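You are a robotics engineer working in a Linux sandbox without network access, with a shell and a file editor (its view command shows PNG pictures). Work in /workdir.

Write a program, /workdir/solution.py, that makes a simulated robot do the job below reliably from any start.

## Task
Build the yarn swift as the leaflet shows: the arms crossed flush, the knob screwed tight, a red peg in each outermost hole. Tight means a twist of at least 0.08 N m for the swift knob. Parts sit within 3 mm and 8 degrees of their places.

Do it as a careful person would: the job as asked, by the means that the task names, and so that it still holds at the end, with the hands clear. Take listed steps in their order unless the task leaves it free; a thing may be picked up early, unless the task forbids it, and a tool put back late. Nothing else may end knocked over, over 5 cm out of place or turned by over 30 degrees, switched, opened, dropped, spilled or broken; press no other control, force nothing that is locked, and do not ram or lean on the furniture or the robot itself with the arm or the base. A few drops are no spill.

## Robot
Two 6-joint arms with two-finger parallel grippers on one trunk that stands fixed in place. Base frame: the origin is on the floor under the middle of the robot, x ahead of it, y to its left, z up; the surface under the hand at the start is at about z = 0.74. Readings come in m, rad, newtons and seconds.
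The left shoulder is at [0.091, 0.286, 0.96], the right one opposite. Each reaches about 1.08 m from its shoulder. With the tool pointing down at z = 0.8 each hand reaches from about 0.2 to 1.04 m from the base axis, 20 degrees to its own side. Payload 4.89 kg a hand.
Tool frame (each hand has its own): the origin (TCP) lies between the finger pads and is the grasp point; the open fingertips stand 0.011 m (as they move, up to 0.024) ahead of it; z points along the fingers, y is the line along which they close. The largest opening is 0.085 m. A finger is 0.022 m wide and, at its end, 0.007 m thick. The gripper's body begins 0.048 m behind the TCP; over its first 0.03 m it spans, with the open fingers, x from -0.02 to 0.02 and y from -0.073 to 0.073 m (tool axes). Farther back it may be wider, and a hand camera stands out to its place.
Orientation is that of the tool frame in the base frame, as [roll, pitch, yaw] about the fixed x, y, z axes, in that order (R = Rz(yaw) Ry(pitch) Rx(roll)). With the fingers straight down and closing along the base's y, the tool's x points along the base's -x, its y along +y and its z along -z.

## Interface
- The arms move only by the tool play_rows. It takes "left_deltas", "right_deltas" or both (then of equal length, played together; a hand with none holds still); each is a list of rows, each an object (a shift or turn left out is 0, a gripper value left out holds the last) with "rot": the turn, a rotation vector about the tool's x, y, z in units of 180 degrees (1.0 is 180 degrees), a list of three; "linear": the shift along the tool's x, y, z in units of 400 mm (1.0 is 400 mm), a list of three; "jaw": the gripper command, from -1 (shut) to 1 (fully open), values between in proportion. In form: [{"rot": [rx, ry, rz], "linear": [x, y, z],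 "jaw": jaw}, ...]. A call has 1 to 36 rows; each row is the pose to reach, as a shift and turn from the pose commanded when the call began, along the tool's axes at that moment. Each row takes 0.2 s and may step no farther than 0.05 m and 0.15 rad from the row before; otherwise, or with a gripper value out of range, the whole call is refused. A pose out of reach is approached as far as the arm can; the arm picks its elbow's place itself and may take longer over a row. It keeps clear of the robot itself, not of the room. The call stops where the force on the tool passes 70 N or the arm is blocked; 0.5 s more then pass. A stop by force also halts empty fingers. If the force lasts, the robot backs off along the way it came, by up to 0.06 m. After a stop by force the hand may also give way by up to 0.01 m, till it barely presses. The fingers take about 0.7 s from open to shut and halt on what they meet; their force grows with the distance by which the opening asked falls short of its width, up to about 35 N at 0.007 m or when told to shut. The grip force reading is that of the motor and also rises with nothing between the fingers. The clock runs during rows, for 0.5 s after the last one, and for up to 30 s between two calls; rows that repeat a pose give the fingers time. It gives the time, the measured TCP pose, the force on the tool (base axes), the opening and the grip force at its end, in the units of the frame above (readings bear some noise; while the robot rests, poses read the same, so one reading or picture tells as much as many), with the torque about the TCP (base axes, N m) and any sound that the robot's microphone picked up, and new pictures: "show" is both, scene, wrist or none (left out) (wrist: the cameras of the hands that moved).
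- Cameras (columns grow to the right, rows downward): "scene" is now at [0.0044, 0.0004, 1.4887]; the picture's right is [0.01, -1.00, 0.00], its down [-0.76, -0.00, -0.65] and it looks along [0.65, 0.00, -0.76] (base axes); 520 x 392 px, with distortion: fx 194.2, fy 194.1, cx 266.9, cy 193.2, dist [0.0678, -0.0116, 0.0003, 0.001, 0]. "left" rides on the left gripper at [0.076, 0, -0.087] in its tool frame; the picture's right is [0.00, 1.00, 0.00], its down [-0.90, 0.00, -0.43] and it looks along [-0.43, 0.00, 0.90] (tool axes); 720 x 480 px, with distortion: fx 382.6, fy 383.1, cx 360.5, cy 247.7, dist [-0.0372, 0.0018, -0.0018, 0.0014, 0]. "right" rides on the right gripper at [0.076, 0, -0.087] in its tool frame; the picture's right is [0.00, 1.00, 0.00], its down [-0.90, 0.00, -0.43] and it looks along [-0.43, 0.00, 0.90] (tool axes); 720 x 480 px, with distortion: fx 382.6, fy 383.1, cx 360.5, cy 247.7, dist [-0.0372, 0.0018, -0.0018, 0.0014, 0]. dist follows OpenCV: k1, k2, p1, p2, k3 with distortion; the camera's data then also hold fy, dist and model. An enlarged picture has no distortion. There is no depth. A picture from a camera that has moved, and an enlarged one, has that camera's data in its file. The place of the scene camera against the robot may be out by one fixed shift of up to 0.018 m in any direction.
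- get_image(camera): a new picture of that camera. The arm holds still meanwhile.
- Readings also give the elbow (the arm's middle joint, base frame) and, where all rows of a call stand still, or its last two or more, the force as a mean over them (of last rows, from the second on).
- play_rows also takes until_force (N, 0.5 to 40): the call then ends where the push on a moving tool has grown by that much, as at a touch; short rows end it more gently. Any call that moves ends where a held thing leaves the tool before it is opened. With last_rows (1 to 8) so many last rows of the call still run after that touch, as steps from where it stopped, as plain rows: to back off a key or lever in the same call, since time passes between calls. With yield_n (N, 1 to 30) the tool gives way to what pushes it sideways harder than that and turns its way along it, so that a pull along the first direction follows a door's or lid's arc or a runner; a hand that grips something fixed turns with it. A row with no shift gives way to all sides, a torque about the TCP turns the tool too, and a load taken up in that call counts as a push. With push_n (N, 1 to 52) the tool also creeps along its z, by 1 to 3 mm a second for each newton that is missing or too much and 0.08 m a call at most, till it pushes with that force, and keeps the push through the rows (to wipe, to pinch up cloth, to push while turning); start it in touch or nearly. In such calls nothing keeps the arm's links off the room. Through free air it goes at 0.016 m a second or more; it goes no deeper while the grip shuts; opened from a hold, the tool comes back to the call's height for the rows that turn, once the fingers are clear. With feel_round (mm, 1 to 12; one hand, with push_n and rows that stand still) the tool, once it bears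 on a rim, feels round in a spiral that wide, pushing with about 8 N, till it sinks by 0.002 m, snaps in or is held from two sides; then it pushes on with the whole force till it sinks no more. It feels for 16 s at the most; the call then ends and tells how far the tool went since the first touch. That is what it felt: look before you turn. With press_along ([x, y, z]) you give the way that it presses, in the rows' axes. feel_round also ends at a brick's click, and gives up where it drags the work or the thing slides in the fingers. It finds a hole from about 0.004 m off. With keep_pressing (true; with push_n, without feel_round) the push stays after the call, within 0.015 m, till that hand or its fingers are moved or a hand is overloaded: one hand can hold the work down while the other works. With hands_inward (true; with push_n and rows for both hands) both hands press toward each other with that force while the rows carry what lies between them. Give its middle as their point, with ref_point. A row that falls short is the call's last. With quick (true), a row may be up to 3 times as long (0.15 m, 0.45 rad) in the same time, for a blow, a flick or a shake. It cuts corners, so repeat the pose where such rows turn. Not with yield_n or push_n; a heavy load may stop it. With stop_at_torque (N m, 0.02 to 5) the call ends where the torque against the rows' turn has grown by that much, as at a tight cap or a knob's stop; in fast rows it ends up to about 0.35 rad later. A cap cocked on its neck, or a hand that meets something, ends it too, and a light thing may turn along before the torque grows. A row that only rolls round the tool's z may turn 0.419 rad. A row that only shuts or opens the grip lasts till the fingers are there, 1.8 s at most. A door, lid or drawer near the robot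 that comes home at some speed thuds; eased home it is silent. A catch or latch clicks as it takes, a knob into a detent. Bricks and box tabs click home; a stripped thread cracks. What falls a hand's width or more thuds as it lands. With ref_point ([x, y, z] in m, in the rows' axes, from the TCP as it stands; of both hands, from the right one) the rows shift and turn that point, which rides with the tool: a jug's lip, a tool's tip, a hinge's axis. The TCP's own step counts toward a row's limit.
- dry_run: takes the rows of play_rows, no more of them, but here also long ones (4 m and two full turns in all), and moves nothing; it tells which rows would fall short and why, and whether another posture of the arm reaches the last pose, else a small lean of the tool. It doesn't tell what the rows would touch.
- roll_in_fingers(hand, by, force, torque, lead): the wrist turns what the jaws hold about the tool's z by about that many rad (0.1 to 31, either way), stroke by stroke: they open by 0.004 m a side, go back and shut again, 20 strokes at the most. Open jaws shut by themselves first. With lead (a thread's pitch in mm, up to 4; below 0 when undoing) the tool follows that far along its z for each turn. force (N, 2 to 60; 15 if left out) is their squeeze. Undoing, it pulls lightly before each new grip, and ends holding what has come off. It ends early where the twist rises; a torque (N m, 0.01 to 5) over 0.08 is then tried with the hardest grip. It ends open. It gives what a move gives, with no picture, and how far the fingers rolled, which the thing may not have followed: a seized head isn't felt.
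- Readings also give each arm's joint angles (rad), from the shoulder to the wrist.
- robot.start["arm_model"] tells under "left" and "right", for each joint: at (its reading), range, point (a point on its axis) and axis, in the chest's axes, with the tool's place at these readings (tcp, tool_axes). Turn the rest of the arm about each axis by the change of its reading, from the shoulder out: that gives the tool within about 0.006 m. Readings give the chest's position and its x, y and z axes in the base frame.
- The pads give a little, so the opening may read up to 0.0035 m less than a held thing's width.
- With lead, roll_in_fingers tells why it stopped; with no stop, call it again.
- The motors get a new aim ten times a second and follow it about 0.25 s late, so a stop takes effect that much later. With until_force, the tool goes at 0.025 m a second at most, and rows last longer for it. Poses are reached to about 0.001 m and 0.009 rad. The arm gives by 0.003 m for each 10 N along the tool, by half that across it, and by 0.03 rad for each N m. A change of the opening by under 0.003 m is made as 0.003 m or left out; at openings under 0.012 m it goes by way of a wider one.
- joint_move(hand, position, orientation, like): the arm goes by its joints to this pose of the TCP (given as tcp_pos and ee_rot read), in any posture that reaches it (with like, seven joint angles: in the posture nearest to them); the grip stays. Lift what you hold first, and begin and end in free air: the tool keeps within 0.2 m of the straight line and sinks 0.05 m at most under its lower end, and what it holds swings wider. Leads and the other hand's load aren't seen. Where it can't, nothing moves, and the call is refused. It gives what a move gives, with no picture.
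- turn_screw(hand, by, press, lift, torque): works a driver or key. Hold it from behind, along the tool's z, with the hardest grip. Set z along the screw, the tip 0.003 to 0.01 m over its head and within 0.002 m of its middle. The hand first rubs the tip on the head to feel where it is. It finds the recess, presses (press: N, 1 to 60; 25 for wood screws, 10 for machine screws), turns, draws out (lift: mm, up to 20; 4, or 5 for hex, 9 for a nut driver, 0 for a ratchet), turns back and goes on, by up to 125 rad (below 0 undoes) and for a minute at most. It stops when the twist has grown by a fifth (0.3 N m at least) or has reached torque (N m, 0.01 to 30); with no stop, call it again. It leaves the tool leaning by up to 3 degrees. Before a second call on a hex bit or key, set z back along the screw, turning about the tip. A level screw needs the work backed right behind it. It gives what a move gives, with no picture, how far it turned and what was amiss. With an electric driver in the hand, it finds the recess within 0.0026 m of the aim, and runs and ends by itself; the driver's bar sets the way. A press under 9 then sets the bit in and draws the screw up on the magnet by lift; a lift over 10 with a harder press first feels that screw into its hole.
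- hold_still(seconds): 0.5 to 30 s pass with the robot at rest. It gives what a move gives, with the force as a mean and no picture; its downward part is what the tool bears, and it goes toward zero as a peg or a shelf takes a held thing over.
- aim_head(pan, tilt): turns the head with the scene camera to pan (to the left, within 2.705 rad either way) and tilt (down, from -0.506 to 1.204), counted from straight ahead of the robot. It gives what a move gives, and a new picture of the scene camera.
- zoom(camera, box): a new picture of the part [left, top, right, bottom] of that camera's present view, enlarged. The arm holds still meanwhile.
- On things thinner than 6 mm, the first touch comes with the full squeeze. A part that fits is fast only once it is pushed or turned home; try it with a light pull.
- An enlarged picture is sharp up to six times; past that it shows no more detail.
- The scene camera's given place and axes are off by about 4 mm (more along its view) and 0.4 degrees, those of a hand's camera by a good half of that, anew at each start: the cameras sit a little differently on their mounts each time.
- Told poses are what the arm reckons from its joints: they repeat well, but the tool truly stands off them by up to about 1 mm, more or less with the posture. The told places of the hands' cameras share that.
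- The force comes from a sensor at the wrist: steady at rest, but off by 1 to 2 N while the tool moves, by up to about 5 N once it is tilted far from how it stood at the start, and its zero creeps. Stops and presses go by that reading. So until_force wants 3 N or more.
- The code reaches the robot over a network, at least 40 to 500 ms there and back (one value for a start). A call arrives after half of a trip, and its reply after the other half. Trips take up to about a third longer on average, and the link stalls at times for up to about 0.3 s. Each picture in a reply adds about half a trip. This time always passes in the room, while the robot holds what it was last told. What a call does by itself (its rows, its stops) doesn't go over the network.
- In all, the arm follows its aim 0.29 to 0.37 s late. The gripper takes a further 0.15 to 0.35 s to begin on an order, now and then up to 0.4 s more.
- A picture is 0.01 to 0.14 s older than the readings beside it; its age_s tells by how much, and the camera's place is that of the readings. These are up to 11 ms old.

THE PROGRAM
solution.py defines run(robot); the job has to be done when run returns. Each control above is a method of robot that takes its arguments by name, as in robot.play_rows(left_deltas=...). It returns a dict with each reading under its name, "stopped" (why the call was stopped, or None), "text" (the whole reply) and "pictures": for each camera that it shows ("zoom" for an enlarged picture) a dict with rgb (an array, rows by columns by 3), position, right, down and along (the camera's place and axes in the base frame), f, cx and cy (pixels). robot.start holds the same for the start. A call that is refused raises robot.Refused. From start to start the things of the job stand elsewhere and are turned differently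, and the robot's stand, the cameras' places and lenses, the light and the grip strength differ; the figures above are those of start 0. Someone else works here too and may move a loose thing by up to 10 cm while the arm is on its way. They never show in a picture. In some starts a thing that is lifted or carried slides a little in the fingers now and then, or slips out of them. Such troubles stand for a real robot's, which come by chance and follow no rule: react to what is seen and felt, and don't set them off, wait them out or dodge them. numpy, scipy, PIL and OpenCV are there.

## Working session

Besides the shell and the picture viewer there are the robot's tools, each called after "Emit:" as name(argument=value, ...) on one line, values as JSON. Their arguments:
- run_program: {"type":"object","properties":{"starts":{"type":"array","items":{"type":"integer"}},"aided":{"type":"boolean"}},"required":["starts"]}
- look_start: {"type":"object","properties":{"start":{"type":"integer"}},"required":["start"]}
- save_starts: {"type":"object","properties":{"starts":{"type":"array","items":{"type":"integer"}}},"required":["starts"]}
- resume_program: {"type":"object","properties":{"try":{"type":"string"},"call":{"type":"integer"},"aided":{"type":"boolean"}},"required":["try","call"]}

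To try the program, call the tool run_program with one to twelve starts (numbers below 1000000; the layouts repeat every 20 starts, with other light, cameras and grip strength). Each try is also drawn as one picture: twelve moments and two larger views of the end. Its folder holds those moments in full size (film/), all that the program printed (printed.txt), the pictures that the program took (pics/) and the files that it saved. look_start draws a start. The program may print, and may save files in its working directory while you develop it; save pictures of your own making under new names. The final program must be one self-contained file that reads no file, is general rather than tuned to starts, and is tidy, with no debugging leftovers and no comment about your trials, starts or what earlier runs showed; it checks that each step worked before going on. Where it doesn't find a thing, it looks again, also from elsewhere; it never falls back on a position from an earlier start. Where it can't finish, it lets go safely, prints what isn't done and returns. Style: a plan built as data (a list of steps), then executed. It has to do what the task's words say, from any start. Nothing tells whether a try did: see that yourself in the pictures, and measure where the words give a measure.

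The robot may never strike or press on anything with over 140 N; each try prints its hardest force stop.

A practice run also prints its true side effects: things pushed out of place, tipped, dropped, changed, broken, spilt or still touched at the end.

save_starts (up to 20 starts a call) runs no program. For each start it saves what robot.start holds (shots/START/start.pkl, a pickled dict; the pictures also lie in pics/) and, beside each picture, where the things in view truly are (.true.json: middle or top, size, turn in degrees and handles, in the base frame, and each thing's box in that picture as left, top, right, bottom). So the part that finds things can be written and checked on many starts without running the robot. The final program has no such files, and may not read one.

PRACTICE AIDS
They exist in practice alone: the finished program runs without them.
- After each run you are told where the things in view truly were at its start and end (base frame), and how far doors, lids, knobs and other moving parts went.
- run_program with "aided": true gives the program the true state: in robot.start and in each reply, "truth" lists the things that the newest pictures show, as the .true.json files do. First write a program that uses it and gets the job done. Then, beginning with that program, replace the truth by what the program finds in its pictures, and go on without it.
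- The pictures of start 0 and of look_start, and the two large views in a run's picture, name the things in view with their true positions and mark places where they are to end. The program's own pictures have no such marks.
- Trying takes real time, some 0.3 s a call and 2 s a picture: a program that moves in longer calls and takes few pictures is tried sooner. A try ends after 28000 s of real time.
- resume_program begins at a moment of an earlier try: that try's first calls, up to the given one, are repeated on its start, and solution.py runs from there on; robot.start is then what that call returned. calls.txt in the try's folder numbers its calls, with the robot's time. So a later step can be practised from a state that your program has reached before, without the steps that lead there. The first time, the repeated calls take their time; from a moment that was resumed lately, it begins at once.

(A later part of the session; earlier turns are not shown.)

```bash
cd /workdir; cat src/f_bench.py src/g_mover.py
```

```text
# ---------------------------------------------------------------- what stands on the table

@dataclass
class Grip:
    """Where a part is held: its width and height there, and how far the fingertips reach past that.

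    Leans are the angles (degrees) between the tool and the part's axis with which it can be built in.
    """
    width: float
    height: float
    past: float
    leans: tuple = (0, 17, -17)


@dataclass
class Grasp:
    """A tool pose that grips a part as it lies; toil is what it leaves to do before building it in."""
    tool: np.ndarray
    width: float
    usable: bool
    toil: float


class Thing:
    """A thing with its pose, which rides with its carrier (a thing or a hand) if it has one."""

    def __init__(self, name, shape, colours, stamp=None, grip=None, spins=()):
        self.name, self.shape, self.colours, self.stamp, self.grip = name, shape, colours, stamp, grip
        self.spins = spins
        self.cloud = shape.points()
        self.carrier, self.local = None, None
        self.built = self.lost = self.strayed = self.usable = False
        self.slights = self.misses = 0

    @property
    def pose(self):
        return self.local if self.carrier is None else self.carrier.pose @ self.local

    @pose.setter
    def pose(self, place):
        self.local = place if self.carrier is None else inverse(self.carrier.pose) @ place

    @property
    def middle(self):
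        return apply(self.pose, self.shape.height / 2 * UP)

    @property
    def close_up(self):
        """The radius of a picture in which the thing is measured."""
        return 0.085 if self.shape is FOOT else 0.06 if self.stamp.length else 0.035

    def ride(self, carrier, place=None):
        place = self.pose if place is None else place
        self.carrier = carrier
        self.pose = place

    def is_on(self, carrier):
        return self.carrier is carrier or (isinstance(self.carrier, Thing) and self.carrier.is_on(carrier))

    def follow(self, found):
        """Takes a place found on a chart, which tells no height and no front from back."""
        yaw = yaw_of(self.pose)
        if self.stamp.length:
            yaw += wrap(yaw_of(found) - yaw, np.pi)
        self.pose = upright(*found[:2, 3], self.pose[2, 3], yaw)

    def missed(self, how):
        """Notes that the thing has to be looked for afresh, and gives the trouble to raise."""
        self.lost = self.strayed = True
        return Trouble(f"the {self.name} {how}")

    def jammed(self, how):
        """Notes a miss at its seat, and gives the trouble to raise; each third miss calls for a new grip."""
        self.misses += 1
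        self.usable = self.misses % 3 > 0
        return Trouble(f"the {self.name} {how}")

    def points(self):
        return apply(self.pose, self.cloud)

    def screens(self, margin=0.001):
        return [box.grown(margin).at(self.pose) for box in self.shape.boxes()]

    def holds(self):
        """The frames (y the way of closing) in which the fingers can hold it, with width and toil."""
        grip = self.grip
        if isinstance(self.shape, Slat):
            for offset, spin, roll in product((0.034, -0.034, 0.06, -0.06, 0.1, -0.1), (0, np.pi), (0, 1, -1)):
                across = pose(grip.height * UP, turn((roll * np.pi / 2, 0, 0)))
                frame = across @ upright(0, 0, 0.007 * abs(roll), spin) @ pose((offset, 0, 0))
                yield frame, Slat.height if roll else Slat.width, 10 * abs(offset - 0.034) + abs(roll)
            return
        if self.carrier and not self.lost:
            spins = np.add.outer((0, np.pi), self.carrier.spins).ravel()
        else:
            spins = np.arctan2(self.pose[2, 1], self.pose[2, 0]) + np.radians(np.arange(0, 360, 15))
        for spin in spins:
            yield upright(0, 0, grip.height, spin), grip.width, 0.0

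    def grasps(self):
        """Every way to grip the thing as it lies that keeps the fingertips off what it lies on."""
        floor = max(self.points()[:, 2].min() - 0.0008, TABLE + 0.001)
        leans = {wrap(a + b, 360) for a in (0, 90, 180, 270) for b in (0, 17, -17, 35, -35, 45, -45)}
        for (frame, width, toil), lean in product(self.holds(), sorted(leans)):
            tool = self.pose @ frame @ downward((0, 0, 0), 0.0, np.radians(lean))
            slope, slant, steep = tool[2, 0], abs(tool[2, 1]), -tool[2, 2]
            if steep < np.cos(STEEPEST) or slant > 0.5:
                continue
            room = tool[2, 3] - floor - (width / 2 + 0.016) * slant
            from_corner = np.clip(room / (2 * abs(slope) + 1e-9), 0.004, 0.011)
            past = min(self.grip.past, (room - from_corner * abs(slope)) / steep)
            if past > 0.0005:
                shift = np.sign(slope) * (0.011 - from_corner), 0, past - finger_reach(width)
                usable = not toil and lean in self.grip.leans
                yield Grasp(tool @ pose(shift), width, usable, toil + 6 * self.left_to_turn(lean))

    def left_to_turn(self, lean):
        """The tilt (rad) that remains when the thing, held with this lean, is turned up as far as can be."""
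        if isinstance(self.shape, Slat):
            return 0.0 if abs(lean) <= 45 or lean == -135 else 1.5
        return max(np.radians(abs(lean)) - STEEPEST, 0.0)


class Bench:
    """The things on the table, and the room that they leave for the hands."""

    def __init__(self):
        bar, slat = Stamp("wood", 0.01, 0.03, Slat.length, least=0.6), Grip(Slat.width, 0.008, 0.0045)
        white_disc = Stamp("white", 0.015, 0.038)
        page_edge = Stamp("white", 0.0, 0.03, 0.42, least=0.5, open_behind=True, angles=(0.9, 2.25))
        self.things = {thing.name: thing for thing in [
            Thing("leaflet", LEAFLET, "", page_edge),
            Thing("foot", FOOT, "wood", Stamp("wood", 0.015, 0.15, least=0.55), Grip(0.042, 0.06, 0.01, (0,))),
            Thing("lower arm", Slat(notch_up=True), "wood", bar, slat),
            Thing("upper arm", Slat(notch_up=False), "wood", bar, slat),
            Thing("rest", REST, "wood, dark", white_disc, spins=(0, -0.2, 0.2)),
            Thing("washer", WASHER, "white", white_disc, Grip(0.038, 0.002, 0.0028)),
            Thing("collar", COLLAR, "brass", Stamp("brass", 0.008, 0.026, least=0.5), Grip(0.026, 0.006, 0.0035)),
            Thing("knob", KNOB, "dark", Stamp("dark", 0.022, 0.034, least=0.68), Grip(0.034, 0.0235, 0.009, (0,))),
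            Thing("block", BLOCK, "dark", Stamp("dark", 0.014, 0.052, 0.2, least=0.45), spins=(-0.45, 0.45)),
            *(Thing(f"{ordinal} peg", PEG, "red", Stamp("red", 0.008, 0.016, 0.09),
                    Grip(0.0157, 0.055, 0.0075, (0, 17, -17, -35, -45)))
              for ordinal in ("first", "second", "third", "fourth"))]}
        self.pegs = [thing for thing in self.things.values() if thing.shape is PEG]
        self["washer"].carrier, self["washer"].local = self["rest"], pose((0, 0, 0.013))
        for k, peg in enumerate(self.pegs):
            peg.carrier, peg.local = self["block"], pose((0.05 * k - 0.075, 0, 0.009))
        self.near = self.far = None

    def __getitem__(self, name):
        return self.things[name]

    def charted(self):
        """The things that stand on the table as they should, and so are known on charts by their stamps."""
        unknown = ["leaflet"] + ["rest"] * (self["washer"].carrier is not self["rest"])
        return [t for t in self.things.values() if not (t.carrier or t.strayed or t.name in unknown)]

    def assembly(self):
        return [t for t in self.things.values() if t.name == "foot" or t.built]

    def known(self, ignore=()):
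        return [t for t in self.things.values() if t not in ignore and (t.name == "foot" or not t.lost)]

    def cloud(self, ignore=()):
        return np.vstack([t.points() for t in self.known(ignore)])

    def chart(self, views, near=None, hidden=()):
        """A chart of the table, or of its part near a place, on which the hidden things do not count."""
        for view in views:
            view.screens += [box for t in [self["leaflet"], *hidden] for box in t.screens(0.007)]
        middle, span = ((0, 0), np.inf) if near is None else (np.clip(near[:2, 3], self.near, self.far), 0.36)
        return Chart(views, np.maximum(self.near + 0.015, np.subtract(middle, span)),
                     np.minimum(self.far - 0.015, np.add(middle, span)))

    def strain(self, hand, tool, width, cloud, load=(), wanted=0.02):
        """How badly the hand, with the boxes of its load, fits in at tool. Nothing is best."""
        posture = hand.posture(tool)
        wrist = [Box(joint - 0.05, joint + 0.05) for joint in posture.joints]
        body = wrist + [box.at(tool) for box in GRIPPER]
        boxes = body + [box.at(tool) for box in fingers(width) + list(load)]
        corners = np.vstack([box.points() for box in boxes])
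        close = cloud[((cloud > corners.min(0) - wanted) & (cloud < corners.max(0) + wanted)).all(1)]
        gap = min(box.distance(close) for box in boxes) if len(close) else wanted
        return float(shortfall(gap, wanted, 0.002)
                     + shortfall((self.far + 0.01 - corners[:, :2]).min(), 0.04, -0.01)
                     + shortfall(corners[:8 * len(body), 2].min() - TABLE, 0.02, 0.005)
                     + shortfall(posture.spare, 0.05, 0.005) + shortfall(-abs(posture.twist), -2.2, -2.9))

    def best(self, hand, tools, biases, width, ignore=(), load=(), way=0.0):
        """The least cost among tool poses that are come to from way behind, and the index of its pose."""
        cloud = self.cloud(ignore)
        biases = np.add(biases, [0.05 * hand.posture(tool).twist ** 2 for tool in tools])
        least, index = np.inf, None
        for k in np.argsort(biases)[:600]:
            if biases[k] >= least:
                break
            poses = [backed(tools[k], back) for back in np.arange(0, way + 0.001, 0.025)]
            poses += [shifted(tools[k], 0.025 * UP)] * (way > 0)
            cost = biases[k] + max(self.strain(hand, p, width, cloud, load) for p in poses)
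            if cost < least:
                least, index = cost, k
        return least, index

    def route(self, hand, goal, floor):
        """Waypoints to goal, between which nothing of the hand or its load is lower than floor."""
        start, width, load = hand.pose, hand.width, load_of(hand)
        cloud = self.cloud([t for t in self.things.values() if t.is_on(hand)])
        hang = max(tool[2, 3] - box.at(tool).points()[:, 2].min()
                   for tool in (start, goal) for box in fingers(width) + load)
        options = []
        for detour in (False, True):
            for level in floor + hang + np.array([0, 0.03, 0.06, 0.1, 0.16]):
                a, b = (at_height(p, max(p[2, 3], level)) for p in (start, goal))
                middle = np.r_[self.near[0] + 0.25, np.clip((a[1, 3] + b[1, 3]) / 2, -0.3, 0.25), max(a[2, 3], level)]
                stops = [a] + [pose(middle, p[:3, :3]) for p in (a, b) if detour] + [b, goal]
                poses = [p for ends in zip(stops, stops[1:-1]) for p in hand.path(*ends)]
                strains = [self.strain(hand, p, width, cloud, load, wanted=0.03) for p in poses]
                options.append((max(strains) + np.mean(strains) + 0.3 * detour + level - floor - hang, stops))
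                if max(strains) < 0.05:
                    break
            cost, stops = min(options, key=lambda option: option[0])
            if cost < 0.5:
                break
        if cost > FORBIDDEN:
            raise Trouble(f"there is no free way for the {hand.side} hand")
        return [p for before, p in zip([start] + stops, stops) if np.abs(p - before).max() > 1e-3]

    def crowding(self, thing, places):
        """How badly the thing would lie at each of these places, for being gripped there again."""
        axis = np.linspace(thing.cloud.min(0), thing.cloud.max(0), 13)
        points = np.array([apply(place, axis)[:, :2] for place in places])
        gaps = cKDTree(self.cloud([thing])[:, :2]).query(points)[0].min(1)
        to_edge = np.minimum(points - (self.near[0], -0.6), self.far - points).min((1, 2))
        return 3 * shortfall(gaps, 0.12, 0.015) + shortfall(to_edge, 0.12, 0.03)

    def site_costs(self, sites, yaws, peg_hand):
        """How badly the swift fits at each site, with its lower arm at each yaw."""
        def outline(*names, above=0.0):
            points = np.vstack([[9, 9, 9]] + [self[n].points() for n in names if not self[n].built])
            cells = np.unique(np.round(points[points[:, 2] >= above, :2] / 0.008), axis=0)
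            return cells * 0.008 - sites[:, None]

        def to_arm(offsets, yaw):
            local = np.abs(offsets @ turn(yaw * UP)[:2, :2]) - (Slat.length / 2, Slat.width / 2)
            return np.linalg.norm(np.maximum(local, 0), axis=-1).min(1)

        others = outline(*(name for name in self.things if name != "foot"))
        to_disc = np.minimum(np.linalg.norm(others, axis=-1).min(1), sites[:, 0] - self.near[0]) - FOOT.radius
        tall = [(outline("leaflet", above=0.8), 0.07, 0.02), (outline(*(p.name for p in self.pegs)), 0.06, 0.015),
                (outline("collar", "knob"), 0.06, 0.0)]
        upper = outline("upper arm")
        costs = np.zeros((len(sites), len(yaws)))
        for k, yaw in enumerate(yaws):
            for offsets, wanted, least in tall:
                gap = np.minimum(to_arm(offsets, yaw), to_arm(offsets, yaw + np.pi / 2))
                costs[:, k] += shortfall(gap - 0.001, wanted, least)
            costs[:, k] += shortfall(to_arm(upper, yaw), 0.04, 0.01)
            holes = sites[:, None] + [Slat.holes[-1] * heading(yaw + n * np.pi / 2)[:2] for n in range(4)]
            reach = np.linalg.norm(holes - peg_hand.shoulder[:2], axis=-1)
            costs[:, k] += shortfall(-reach.max(1), -0.85, -0.9) + shortfall(reach.min(1), 0.35, 0.25)
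            costs[:, k] += shortfall(self.far[1] - holes[..., 1].max(1), 0.22, 0.17)
        return costs, shortfall(to_disc, 0.035, 0.015)


def load_of(hand):
    """The boxes of what the hand holds, in the tool's frame."""
    return [box.at(hand.load.local) for box in hand.load.shape.boxes()] if hand.load else []


# ---------------------------------------------------------------- getting about

class Mover:
    """Takes the hands about over the table, one at a time."""

    def __init__(self, robot):
        self.link = Link(robot)
        self.hands = {side: Hand(self.link, side) for side in ("left", "right")}
        self.bench = Bench()

    def travel(self, hand, goal, width=None, floor=OVER_ALL):
        """Takes the hand to goal by a free way, once the other hand is parked."""
        self.park(self.other(hand))
        for stop in self.bench.route(hand, goal, floor):
            hand.move(stop, width, pace=0.02 if hand.load else 0.03)

    def park(self, hand):
        if np.abs(hand.pose - hand.parked).max() < 0.02:
            return
        stops = [hand.parked] if self.bench.near is None else self.bench.route(hand, hand.parked, OVER_ALL)
        for stop in stops:
            hand.move(stop)

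    def choose(self, hand, tools, biases, purpose, **options):
        """The best of these tool poses."""
        cost, index = self.bench.best(hand, tools, biases, **options)
        if cost > FORBIDDEN:
            raise Trouble(f"the {hand.side} hand has no room to {purpose}")
        return tools[index]

    def other(self, hand):
        return self.hands["left" if hand.side == "right" else "right"]

    def hand_for(self, *places):
        """The hand that has these places within the easiest reach."""
        return min(self.hands.values(), key=lambda hand: sum(
            np.linalg.norm(place[:2, 3] - hand.shoulder[:2]) ** 4 for place in places))
```

```bash
cd /workdir; cat src/h_finder.py
```

```text
# ---------------------------------------------------------------- finding things

def measure(view, shape, place, play, slack, reach=0.0015):
    """A shape's exact pose in a picture; it is first looked for within slack of place, on its level."""
    grain = max(0.0008, slack / 12)
    place = search([view], shape, nearby(place, np.eye(3), (slack, slack, 0), grain), grain).pose
    return refine([view], shape, place, play, axes=np.eye(3), reach=reach)


def triangulated(sights, stamp):
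    """The middle and, for a bar, the direction of what was charted from two sides."""
    weights, eyes, normals = [0.01 * np.outer(UP, UP)], [TABLE * UP + stamp.height * UP], [0.05 * UP]
    for view, place in sights:
        ray = unit(place[:3, 3] + stamp.height * UP - view.eye)
        normal = unit(np.cross(ray, place[:3, 0]))
        across = np.eye(3) - np.outer(ray, ray)
        weights.append(np.outer(normal, normal) + 0.05 * across if stamp.length else across)
        eyes.append(view.eye)
        normals.append(normal)
    middle = np.linalg.solve(sum(weights), sum(w @ eye for w, eye in zip(weights, eyes)))
    return middle, np.linalg.svd(np.array(normals))[2][-1]


def attitudes(shape, along):
    """The rotations in which a part may have come to lie, and how far its charted middle may be off."""
    if isinstance(shape, Slat):
        flat = pointing(along) @ turn((0, -np.pi / 2, 0))
        return [flat @ turn((k * np.pi / 2, 0, 0)) for k in range(4)], (0.03, 0.006, 0.006)
    if shape is PEG:
        return [pointing(axis) for axis in (UP, along, -along)], (0.008, 0.008, 0.016)
    leaning = [heading(a) * np.cos(rise) + UP * np.sin(rise) for a in np.arange(0, 6.2, 0.35) for rise in (0, 0.35, 1.05)]
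    return [pointing(axis) for axis in [UP, -UP] + leaning], (0.006, 0.006, 0.006)


def laid_flat(thing, place):
    """The place, levelled and put on the table, if the thing is close to standing or lying flat there."""
    faces = place[:3, 1:3] if isinstance(thing.shape, Slat) else place[:3, 2:3]
    face = faces[:, np.argmax(np.abs(faces[2]))]
    if abs(face[2]) > np.cos(0.2):
        middle = apply(place, thing.shape.height / 2 * UP)
        rotation = turn(np.cross(face * np.sign(face[2]), UP)) @ place[:3, :3]
        place = pose(middle - rotation[:, 2] * thing.shape.height / 2, rotation)
    over_table = apply(place, thing.cloud)[:, 2].min() - TABLE
    return shifted(place, -over_table * UP) if over_table < 0.004 else place


def resting_pose(thing, sights):
    """How the thing lies, from pictures taken from two sides and its place on their charts."""
    shape, views = thing.shape, [view for view, _ in sights]
    middle, along = triangulated(sights, thing.stamp)
    rotations, ranges = attitudes(shape, along)
    rough = [search(views, shape, nearby(pose(middle - r[:, 2] * shape.height / 2, r), r, ranges, 0.002), 0.002)
             for r in rotations]
    slat = isinstance(shape, Slat)
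    play = (0.004, 0.004, 0.004) + ((0.2, 0.05, 0.05) if slat else (0.2, 0.2, 0))
    fits = [refine(views, shape, fit.pose, play, reach=0.004)
            for fit in rough[:1] + sorted(rough[1:], key=lambda fit: -fit.support)[:4]]
    fit = max(fits, key=lambda fit: fit.support)
    turned_over = fit.pose @ pose(shape.height * UP, turn((np.pi, 0, 0)))
    if slat:
        notch = shape.part(lambda x: np.abs(x) < 0.016, 0.001)
        fit.pose = max(fit.pose, turned_over, key=lambda p: sum(view.match(notch, p, 4).support for view in views))
    elif shape in (WASHER, COLLAR) and fit.pose[2, 2] < 0:
        fit.pose = turned_over
    flat = refine(views, shape, laid_flat(thing, fit.pose), (0.002, 0.002, 0, 0, 0, 0.02), axes=np.eye(3))
    note("   flat", fit.support, fit.pose[:3, 2], flat.support, (flat.pose - fit.pose)[:3, 3] * 1000)
    return flat if flat.support > fit.support - 0.15 else fit


class Finder(Mover):
    """Keeps the bench in step with what the cameras see."""

    def __init__(self, robot):
        super().__init__(robot)
        self.head_shift = None

    def head_view(self, box, screens=()):
        picture = self.link.picture("scene", box)
        shift = 0.0 if self.head_shift is None else self.head_shift
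        return View(dict(picture, position=picture["position"] + shift), screens=screens)

    def head_views(self):
        """Enlarged pictures of the four quarters of the table, and the head camera's whole view."""
        for hand in self.hands.values():
            self.park(hand)
        whole = self.head_view(None)
        screens = [box.grown(0.01).at(hand.pose) for hand in self.hands.values()
                   for box in GRIPPER + fingers(hand.width) + load_of(hand)]
        views = []
        for x, y in product(((0.17, 0.6), (0.55, 1.12)), ((-0.68, 0.05), (-0.01, 0.72))):
            pixels = whole.project(Box((x[0], y[0], TABLE), (x[1], y[1], TABLE)).points())
            box = np.r_[np.maximum(pixels.min(0), 0), np.minimum(pixels.max(0), whole.size)]
            views.append(self.head_view(box.astype(int).tolist(), screens))
        return views, whole

    def survey(self):
        """Finds the table's edges and everything on it."""
        bench = self.bench
        views, whole = self.head_views()
        near, far = Chart(views, (0.12, -0.7), (1.15, 0.78)).table_edges()
        score, place = Chart(views, (0.5, near[1]), far - (0.1, 0.015)).find(bench["leaflet"].stamp)[0]
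        if score < bench["leaflet"].stamp.least:
            self.look_elsewhere("the leaflet was not found")
        bench["leaflet"].pose, bench.near, bench.far = place, near, far
        chart = bench.chart(views)
        found = {t.name: chart.find(t.stamp)[0] for t in bench.charted() if not isinstance(t.shape, Slat)}
        slats = chart.find(bench["lower arm"].stamp, count=2)
        found["upper arm"], found["lower arm"] = sorted(slats, key=lambda slat: self.notch_shows(whole, slat[1]))
        missing = [name for name, (score, _) in found.items() if score < bench[name].stamp.least]
        if missing:
            bench.near = None
            self.look_elsewhere("not found on the table: " + ", ".join(missing))
        for name, (_, place) in found.items():
            bench[name].pose = place

    def look_elsewhere(self, reason):
        """Shifts the head and the parked hands, so that the next survey sees other things."""
        for hand in self.hands.values():
            hand.parked = shifted(hand.parked, (-0.02, 0, 0.03))
        pan = self.link.reading["head pan, tilt"][0]
        self.link.call("aim_head", pan=-0.15 if pan > 0 else 0.15, tilt=0.9)
        raise Trouble(reason)

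    def notch_shows(self, whole, place):
        """How much better the arm at place fits with its notch up than with its notch down."""
        view = self.head_view(whole.box_round(place[:3, 3], 0.2))
        ends = Slat(True, lambda x: np.abs(x) > 0.016)
        place = measure(view, ends, place, (0.005, 0.005, 0.01, 0, 0, 0.03), 0.012, reach=0.005).pose
        up, down = (view.match(Slat(face, lambda x: np.abs(x) < 0.016, 0.001), place, 3) for face in (True, False))
        note("   notch", place[:2, 3], up.support, down.support)
        return up.support - down.support

    def look_down(self, hand, place, height, bias):
        """A picture of a place from a hand over it; bias tells how badly a heading of the hand would do."""
        stands = list(product((0.0, 0.06), (0.03, 0.13, 0.23), map(heading, np.radians(np.arange(0, 360, 30)))))
        tools = [downward((*place[:2, 3], height + up) - back * way, np.arctan2(way[1], way[0])) for up, back, way in stands]
        tool = self.choose(hand, tools, [bias(way) + 3 * up + 8 * back for up, back, way in stands], "look",
                           width=hand.width, ignore=[hand.load], load=load_of(hand))
        self.travel(hand, tool, width=None if hand.load else hand.widest)
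        return hand.look(screens=hand.load.screens(0.004) if hand.load else ())

    def take_note(self, chart, near, wanted=None):
        """Follows the things near a place to where the chart shows them. Tells how far each one seen is off."""
        offsets = {}
        for thing in dict.fromkeys(self.bench.charted() + [wanted] * bool(wanted)):
            if thing is wanted or (apart(thing.pose, near) < 0.3 and thing.name != "foot"):
                score, place = chart.find(thing.stamp, near=thing.pose, within=0.13)[0]
                if score > thing.stamp.least + 0.1 * (thing is not wanted):
                    offsets[thing] = (place[:3, 3] - thing.pose[:3, 3]) * (1, 1, 0)
                    thing.follow(place)
        return offsets

    def spot(self, hand, thing):
        """Looks down on where an upright thing was, and notes where it and its neighbours are now."""
        bench = self.bench
        along = thing.pose[:3, 0] * bool(thing.stamp.length)
        for miss, height in enumerate((0.99, 1.08, 1.02)):
            if miss == 2:
                alike = [t for t in bench.known([thing] + bench.assembly()) if thing.stamp.colour in t.colours]
                score, place = bench.chart(self.head_views()[0], hidden=alike).find(thing.stamp)[0]
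                if score < thing.stamp.least:
                    break
                thing.follow(place)
            view = self.look_down(hand, thing.pose, height, lambda way: (way @ along) ** 2)
            mounted = [t for t in bench.assembly() if t.built and thing.name != "foot"]
            chart = bench.chart([view], thing.pose, mounted)
            offsets = self.take_note(chart, thing.pose, thing)
            if thing in offsets:
                self.align_head(offsets)
                return view, chart
        return None, None

    def align_head(self, offsets):
        """The first look from a hand tells by how much the head camera's charts are shifted."""
        bench = self.bench
        if self.head_shift is None:
            self.head_shift = shift = np.clip(np.median(list(offsets.values()), axis=0), -0.02, 0.02)
            note("   head shift", shift * 1000, len(offsets))
            bench.near, bench.far = bench.near + shift[:2], bench.far + shift[:2]
            for thing in bench.charted() + [bench["leaflet"]]:
                if thing not in offsets:
                    thing.pose = shifted(thing.pose, shift)

    def find_swift(self, hand):
        """Finds the foot and how the arms on it are turned; gives the picture in which it did."""
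        foot = self.bench["foot"]
        foot.pose = upright(*foot.pose[:2, 3], TABLE, yaw_of(foot.pose))
        view, _ = self.spot(hand, foot)
        fit = view and measure(view, DISC, foot.pose, (0.005, 0.005, 0.008, 0, 0, 0), 0.015, reach=0.003)
        if not fit or fit.support < 0.4:
            raise foot.missed("is not to be seen")
        foot.follow(fit.pose)
        if self.bench["lower arm"].built:
            self.find_cross(view, np.pi / 4 if self.bench["upper arm"].built else np.pi / 2)
        foot.lost = False
        return view

    def find_cross(self, view, within):
        """Notes how far the arms have spun on the spindle."""
        lower = self.bench["lower arm"]
        ends = lower.shape.part(lambda x: np.abs(x) > 0.016)
        spins = [lower.pose @ upright(0, 0, 0, angle) for angle in np.arange(-within, within, 0.15)]
        steps = [upright(0, 0, 0, angle) for angle in np.arange(-0.08, 0.081, 0.008)]
        rough = max((search([view], ends, spin @ np.array(steps), 0.0015) for spin in spins), key=lambda fit: fit.support)
        fit = refine([view], ends, rough.pose, (0.001, 0.001, 0.001, 0.01, 0.01, 0.02), reach=0.002)
        note("   cross", fit.support, wrap(yaw_of(fit.pose) - yaw_of(lower.pose)))
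        if fit.support < 0.4:
            raise self.bench["foot"].missed("does not show its arms as it should")
        lower.pose = lower.pose @ upright(0, 0, 0, wrap(yaw_of(fit.pose) - yaw_of(lower.pose)))

    def find(self, hand, thing):
        """Makes sure where a part lies before the hand goes for it."""
        if thing.name == "foot":
            self.find_swift(hand)
        elif not thing.strayed:
            view, chart = self.spot(hand, thing.carrier or thing)
            if view is None:
                thing.missed("is not where it was")
            elif thing.name == "washer":
                bar = chart.find(Stamp("wood", 0.013, 0.018, 0.06), near=thing.pose, within=0.005)[0][1]
                thing.carrier.pose = upright(*thing.carrier.pose[:3, 3], yaw_of(bar))
            elif isinstance(thing.shape, Slat):
                thing.pose = measure(view, thing.shape, thing.pose, (0.005, 0.005, 0, 0, 0, 0.03), 0.01, 0.005).pose
        if thing.lost:
            self.locate(thing)

    def locate(self, thing):
        """Finds a part that has fallen or strayed, however it lies."""
        for guess in self.guesses(thing):
            sights = self.sights(thing, guess)
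            if len(sights) == 2:
                fit = resting_pose(thing, sights)
                print("   located", thing.name, fit.support, fit.pose[:3, 3], fit.pose[:3, 2])
                if fit.support > 0.5:
                    thing.ride(None, fit.pose)
                    thing.lost = False
                    return
        raise Trouble(f"the {thing.name} is nowhere to be seen")

    def alike(self, thing):
        return [t for t in self.bench.known([thing]) if thing.stamp.colour in t.colours]

    def guesses(self, thing):
        """Places to look: where the thing was last, where the head camera sees its like, and all over."""
        yield thing.pose
        yield self.bench.chart(self.head_views()[0], hidden=self.alike(thing)).find(thing.stamp)[0][1]
        for x, y in product((0.4, 0.7), (-0.35, 0.0, 0.35)):
            yield upright(x, y, TABLE)

    def sights(self, thing, guess):
        """Up to two enlarged pictures of the thing from different sides, each with its place on their chart."""
        bench, stamp = self.bench, thing.stamp
        sights, ways, along = [], [], guess[:3, 0] * isinstance(thing.shape, Slat)
        for attempt in range(5):
            if len(sights) == 2 or (attempt == 3 and not sights):
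                break
            hand = self.hand_for(guess) if not sights else hand
            view = self.look_down(hand, guess, 0.97, lambda way: (way @ along) ** 2 + sum(
                2 * max(way @ used + 0.5, 0) ** 2 for used in ways))
            ways.append(-hand.pose[:3, 0])
            if attempt == 0:
                self.take_note(bench.chart([view], guess, [t for t in bench.assembly() if t.built]), guess)
            score, place = bench.chart([view], guess, self.alike(thing)).find(stamp, near=guess)[0]
            note("   sight", score, place[:2, 3], apart(place, guess))
            if score > 0.4:
                if apart(place, guess) < 0.12:
                    others = [box for t in bench.known([thing]) for box in t.screens(-0.001)]
                    radius = max(stamp.length, stamp.width) / 2 + 0.02
                    sights.append((hand.look(place[:3, 3] + stamp.height * UP, radius, others), place))
                guess, along = place, place[:3, 0] * bool(stamp.length)
        return sights

    def calibrate(self, side):
        """Finds how the hand's camera sits on its mount, from the foot seen from several sides."""
        hand, foot = self.hands[side], self.bench["foot"]
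        sights = [(self.find_swift(hand), DISC)]
        x, y = foot.pose[:2, 3]
        for yaw in hand.posture(hand.pose).bearing + np.array([-1.3, 0.0, 1.3]):
            self.travel(hand, downward((x, y, 0.92), yaw))
            sights += [(hand.look((x, y, TABLE + 0.02), 0.085), DISC), (hand.look((x, y, 0.847), 0.02), THREAD)]
        values = np.r_[hand.mount, x, y]
        for slack in (0.008, 0.001):
            fits = []
            for view, shape in sights:
                view.correct(values[:6])
                play, reach = (0.003, 0.003, 0.006 * (shape is DISC), 0, 0, 0), 0.003 if shape is DISC else 0.0015
                fit = view.match(shape, measure(view, shape, upright(*values[6:], TABLE), play, slack, reach).pose, 4)
                fits += [(view, fit)] * bool(fit.support > 0.4)

            def errors(v):
                for view, _ in fits:
                    view.correct(v[:6])
                misfits = [view.errors(fit, upright(*v[6:], TABLE), 1.5) for view, fit in fits]
                return np.concatenate(misfits + [v[:3] / 0.004, v[3:6] / 0.005])

            values = least_squares(errors, values, x_scale=0.001).x
        note("   calibration", len(fits), np.sqrt(np.sum(errors(values) ** 2) / 36 / max(len(fits), 1)))
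        if len(fits) < 6 or np.sum(errors(values) ** 2) > 50 * len(fits):
            raise Trouble(f"the {side} camera's pictures of the foot disagree")
        hand.mount = values[:6]
        foot.follow(upright(*values[6:], TABLE))
```

```bash
cd /workdir; cat src/i_handler.py
```

```text
# ---------------------------------------------------------------- handling parts

@dataclass
class Slide:
    """A way to have slid in the fingers: how far along the tool's axes, at what tilts, and a fit's play."""
    ranges: tuple
    tilts: tuple
    play: tuple

    def fit(self, views, thing, tool):
        """The best fit of this kind, and how many edge points it explains."""
        pinch, axes = tool @ pose((0, 0, 0.015)), tool[:3, :3]
        tilted = [pinch @ pose(rotation=turn((0, tilt, 0))) @ inverse(pinch) @ thing.pose for tilt in self.tilts]
        found = [search(views, thing.shape, nearby(place, axes, self.ranges, 0.001), 0.001) for place in tilted]
        found.sort(key=lambda fit: -fit.support)
        fits = [refine(views, thing.shape, fit.pose, self.play, axes=axes) for fit in found[:3]]
        counts = [fit.support * sum(len(view.edges(thing.shape, fit.pose)[0]) for view in views) for fit in fits]
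        return fits[np.argmax(counts)], max(counts)


SLIDES = [Slide((0, 0, 0), (0.0,), (0.0007, 0.0005, 0.0005, 0.005, 0.01, 0.003)),
          Slide((0, 0, 0.01), (0.0,), (0.0007, 0.0005, 0.003, 0.005, 0.01, 0.003)),
          Slide((0.008, 0, 0.008), np.arange(-0.3, 0.31, 0.03), (0.003, 0.001, 0.003, 0.01, 0.05, 0.01))]


class Handler(Finder):
    """Picks parts up, and turns those that have fallen the right way up again."""

    def pick(self, hand, thing, grasps):
        """The cost of the best of these grasps for the hand, and that grasp."""
        if not grasps:
            return np.inf, None
        beneath = [thing] + [t for t in self.bench.things.values() if t.is_on(thing)]
        cost, index = self.bench.best(hand, [g.tool for g in grasps], [10 * (1 + g.tool[2, 2]) + g.toil for g in grasps],
                                      grasps[0].width + 0.014, ignore=beneath, way=0.075)
        return cost, grasps[index]

    def take(self, hand, thing, grasp):
        """Closes the fingers on the thing, after a last close look at it."""
        opening, shape = grasp.width + 0.014, DISC if thing.name == "foot" else thing.shape
        held = inverse(grasp.tool) @ thing.pose
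        self.travel(hand, backed(grasp.tool, 0.07), width=opening, floor=OVER_ALL - 0.005)
        view = hand.look(apply(thing.pose, shape.height / 2 * UP), thing.close_up)
        turnable = isinstance(shape, Slat) or abs(thing.pose[2, 2]) < 0.9
        fit = measure(view, shape, thing.pose, (0.003, 0.003, 0, 0, 0, 0.02 * turnable), 0.012)
        note("   close look", thing.name, fit.support, (fit.pose - thing.pose)[:3, 3] * 1000)
        if fit.support < 0.45:
            raise self.slighted(thing, "has moved")
        thing.pose = fit.pose
        tool = thing.pose @ inverse(held)
        hand.settle(backed(tool, 0.06), (0, 0, 0.08))
        touched = hand.feel(tool[:3, 3] - hand.pose[:3, 3], 5.0, 0.004)
        if touched and np.linalg.norm(tool[:3, 3] - hand.pose[:3, 3]) > 0.0025:
            hand.draw_back(0.06)
            raise self.slighted(thing, "is in the fingers' way")
        hand.set_jaws(0.0)
        if abs(hand.width - grasp.width) > 0.003:
            hand.set_jaws(opening)
            hand.draw_back(0.07)
            raise self.slighted(thing, "is not between the fingers")
        self.hold(hand, thing)

    @staticmethod
    def hold(hand, thing):
        """Notes that the hand has the thing; closing has brought it to the middle between the fingers."""
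        thing.ride(hand)
        thing.local[1, 3] -= apply(thing.local, thing.grip.height * UP)[1]
        hand.load = thing

    @staticmethod
    def slighted(thing, how):
        """The trouble when a grasp fails; from the second time on the thing counts as lost."""
        thing.slights += 1
        return thing.missed(how) if thing.strayed or thing.slights > 1 else Trouble(f"the {thing.name} {how}")

    @staticmethod
    def lift(hand):
        hand.rise(0.015 if hand.load.name == "foot" else 0.03)
        if hand.pose[2, 2] > -0.9:
            hand.draw_back(0.05)

    @staticmethod
    def let_go(hand, back=0.07):
        width = hand.width
        hand.release()
        hand.set_jaws(width + 0.014)
        hand.draw_back(back)

    def fetch(self, thing, goal):
        """Gets the thing into a hand so that it can be built in at goal, and tells which hand."""
        for _ in range(5):
            if isinstance(thing.carrier, Hand):
                if thing.usable:
                    return thing.carrier
                self.put_down(thing.carrier)
            self.find(self.hand_for(thing.pose, goal), thing)
            hand, grasps = self.hand_for(thing.pose, goal), list(thing.grasps())
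            cost, grasp = self.pick(hand, thing, [g for g in grasps if g.usable])
            thing.usable = cost < FORBIDDEN
            if not thing.usable:
                picks = {hand: self.pick(hand, thing, grasps) for hand in self.hands.values()}
                hand = min(picks, key=lambda hand: picks[hand][0])
                cost, grasp = picks[hand]
            note("   grasp", thing.name, hand.side, thing.usable, cost, grasp and grasp.tool[:3, 2], grasp and grasp.toil)
            if cost > FORBIDDEN:
                raise thing.missed("lies where no hand can grip it")
            self.take(hand, thing, grasp)
            self.lift(hand)
        raise Trouble(f"the {thing.name} cannot be got the right way up")

    def righting(self, hand):
        """The tool's attitude (at yaw 0) in which the load is as upright as it can be put down."""
        thing = hand.load
        across, up = thing.local[:3, 1], thing.local[:3, 2]
        if isinstance(thing.shape, Slat) and abs(up[1]) > 0.7:
            standing = downward((0, 0, 0), 0.0, np.arctan(-across[0] / across[2]))
            return pose(rotation=turn((0.73 * np.sign(up[1]), 0, 0))) @ standing
        lean = np.arctan2(up[0], -up[2])
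        tilts = [lean - np.sign(lean) * k * np.pi / 2 for k in range(thing.shape is PEG, 3)]
        return downward((0, 0, 0), 0.0, next((t for t in tilts if abs(t) < STEEPEST + 0.1), STEEPEST))

    def put_down(self, hand):
        """Puts the load down on a free spot, turned as far toward upright as this grip allows."""
        thing, bench = hand.load, self.bench
        if isinstance(thing.shape, Slat) and 0.6 < thing.local[2, 2] < 0.85:
            hand = self.hand_over(hand)
        attitude = self.righting(hand)
        below = np.vstack([apply(thing.local, thing.cloud)] + [box.points() for box in fingers(hand.width)])
        z = TABLE - apply(attitude, below)[:, 2].min()
        tools = [upright(x, y, z, yaw) @ attitude for x, y, yaw in product(
            np.arange(0.36, 0.77, 0.04), np.arange(-0.44, 0.41, 0.04), np.radians(np.arange(0, 360, 30)))]
        places = np.array(tools) @ thing.local
        biases = (bench.crowding(thing, places) + 0.5 * np.abs(places[:, 0, 2])
                  + np.linalg.norm(places[:, :2, 3] - thing.pose[:2, 3], axis=1)
                  + 1.5 * np.linalg.norm(places[:, :2, 3] - bench["foot"].pose[:2, 3], axis=1))
        tool = self.choose(hand, tools, biases, f"put the {thing.name} down", width=hand.width + 0.014,
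                           ignore=[thing], way=0.075)
        note("   put down", thing.name, tool[:3, 3], tool[:3, 2], (tool @ thing.local)[:3, 2])
        self.travel(hand, shifted(tool, 0.02 * UP))
        hand.feel_down(z - 0.004, 4.0, 0.002)
        self.let_go(hand)
        thing.missed("was put down")

    def hand_over(self, giver):
        """Turns an arm over: it hangs between the hands, and the other takes it from its other face."""
        thing, taker = giver.load, self.other(giver)
        self.travel(giver, downward((0.45, 0.0, 1.12), -giver.outward * np.pi / 2, -np.pi / 4))
        self.check_grip(giver, [giver.look()])
        in_part = inverse(thing.local)
        mirrored = pose((-2 * apply(in_part, (0, 0, 0.018))[0], 0, Slat.height), turn((np.pi, 0, 0)))
        tool = thing.pose @ mirrored @ in_part
        taker.move(backed(tool, 0.08), Slat.width + 0.02)
        if not taker.feel(tool[:3, 3] - taker.pose[:3, 3], 6.0, 0.005):
            taker.set_jaws(0.0)
        if abs(taker.width - Slat.width) > 0.003:
            taker.set_jaws(Slat.width + 0.02)
            taker.draw_back(0.08)
            raise Trouble(f"the {taker.side} hand missed the {thing.name}")
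        self.hold(taker, giver.release())
        giver.set_jaws(Slat.width + 0.02)
        giver.draw_back(0.1)
        return taker

    @staticmethod
    def check_grip(hand, views):
        """Measures how the load sits in the fingers now, since it may have slid."""
        thing, best, most = hand.load, None, -1.0
        for slide in SLIDES:
            fit, count = slide.fit(views, thing, hand.pose)
            l = inverse(hand.pose) @ fit.pose; note("   in hand", thing.name, round(fit.support, 2), (l[:3, 3] - thing.local[:3, 3]) * 1000, thing.local[:3, :3] @ turn_between(thing.local, l) * 1000)
            if best is None or (count > 1.1 * most and fit.support > best.support + 0.03):
                best, most = fit, count
        if np.linalg.norm((best.pose - thing.pose)[:3, 3]) > 0.0022: print("   SLID", thing.name, best.support, hand.pose[:3, :3].T @ (best.pose - thing.pose)[:3, 3] * 1000, turn_between(thing.pose, best.pose))
        thing.pose = best.pose
        if best.support < 0.5:
            thing.usable = False
            raise Trouble(f"the {thing.name} sits askew in the fingers")
```

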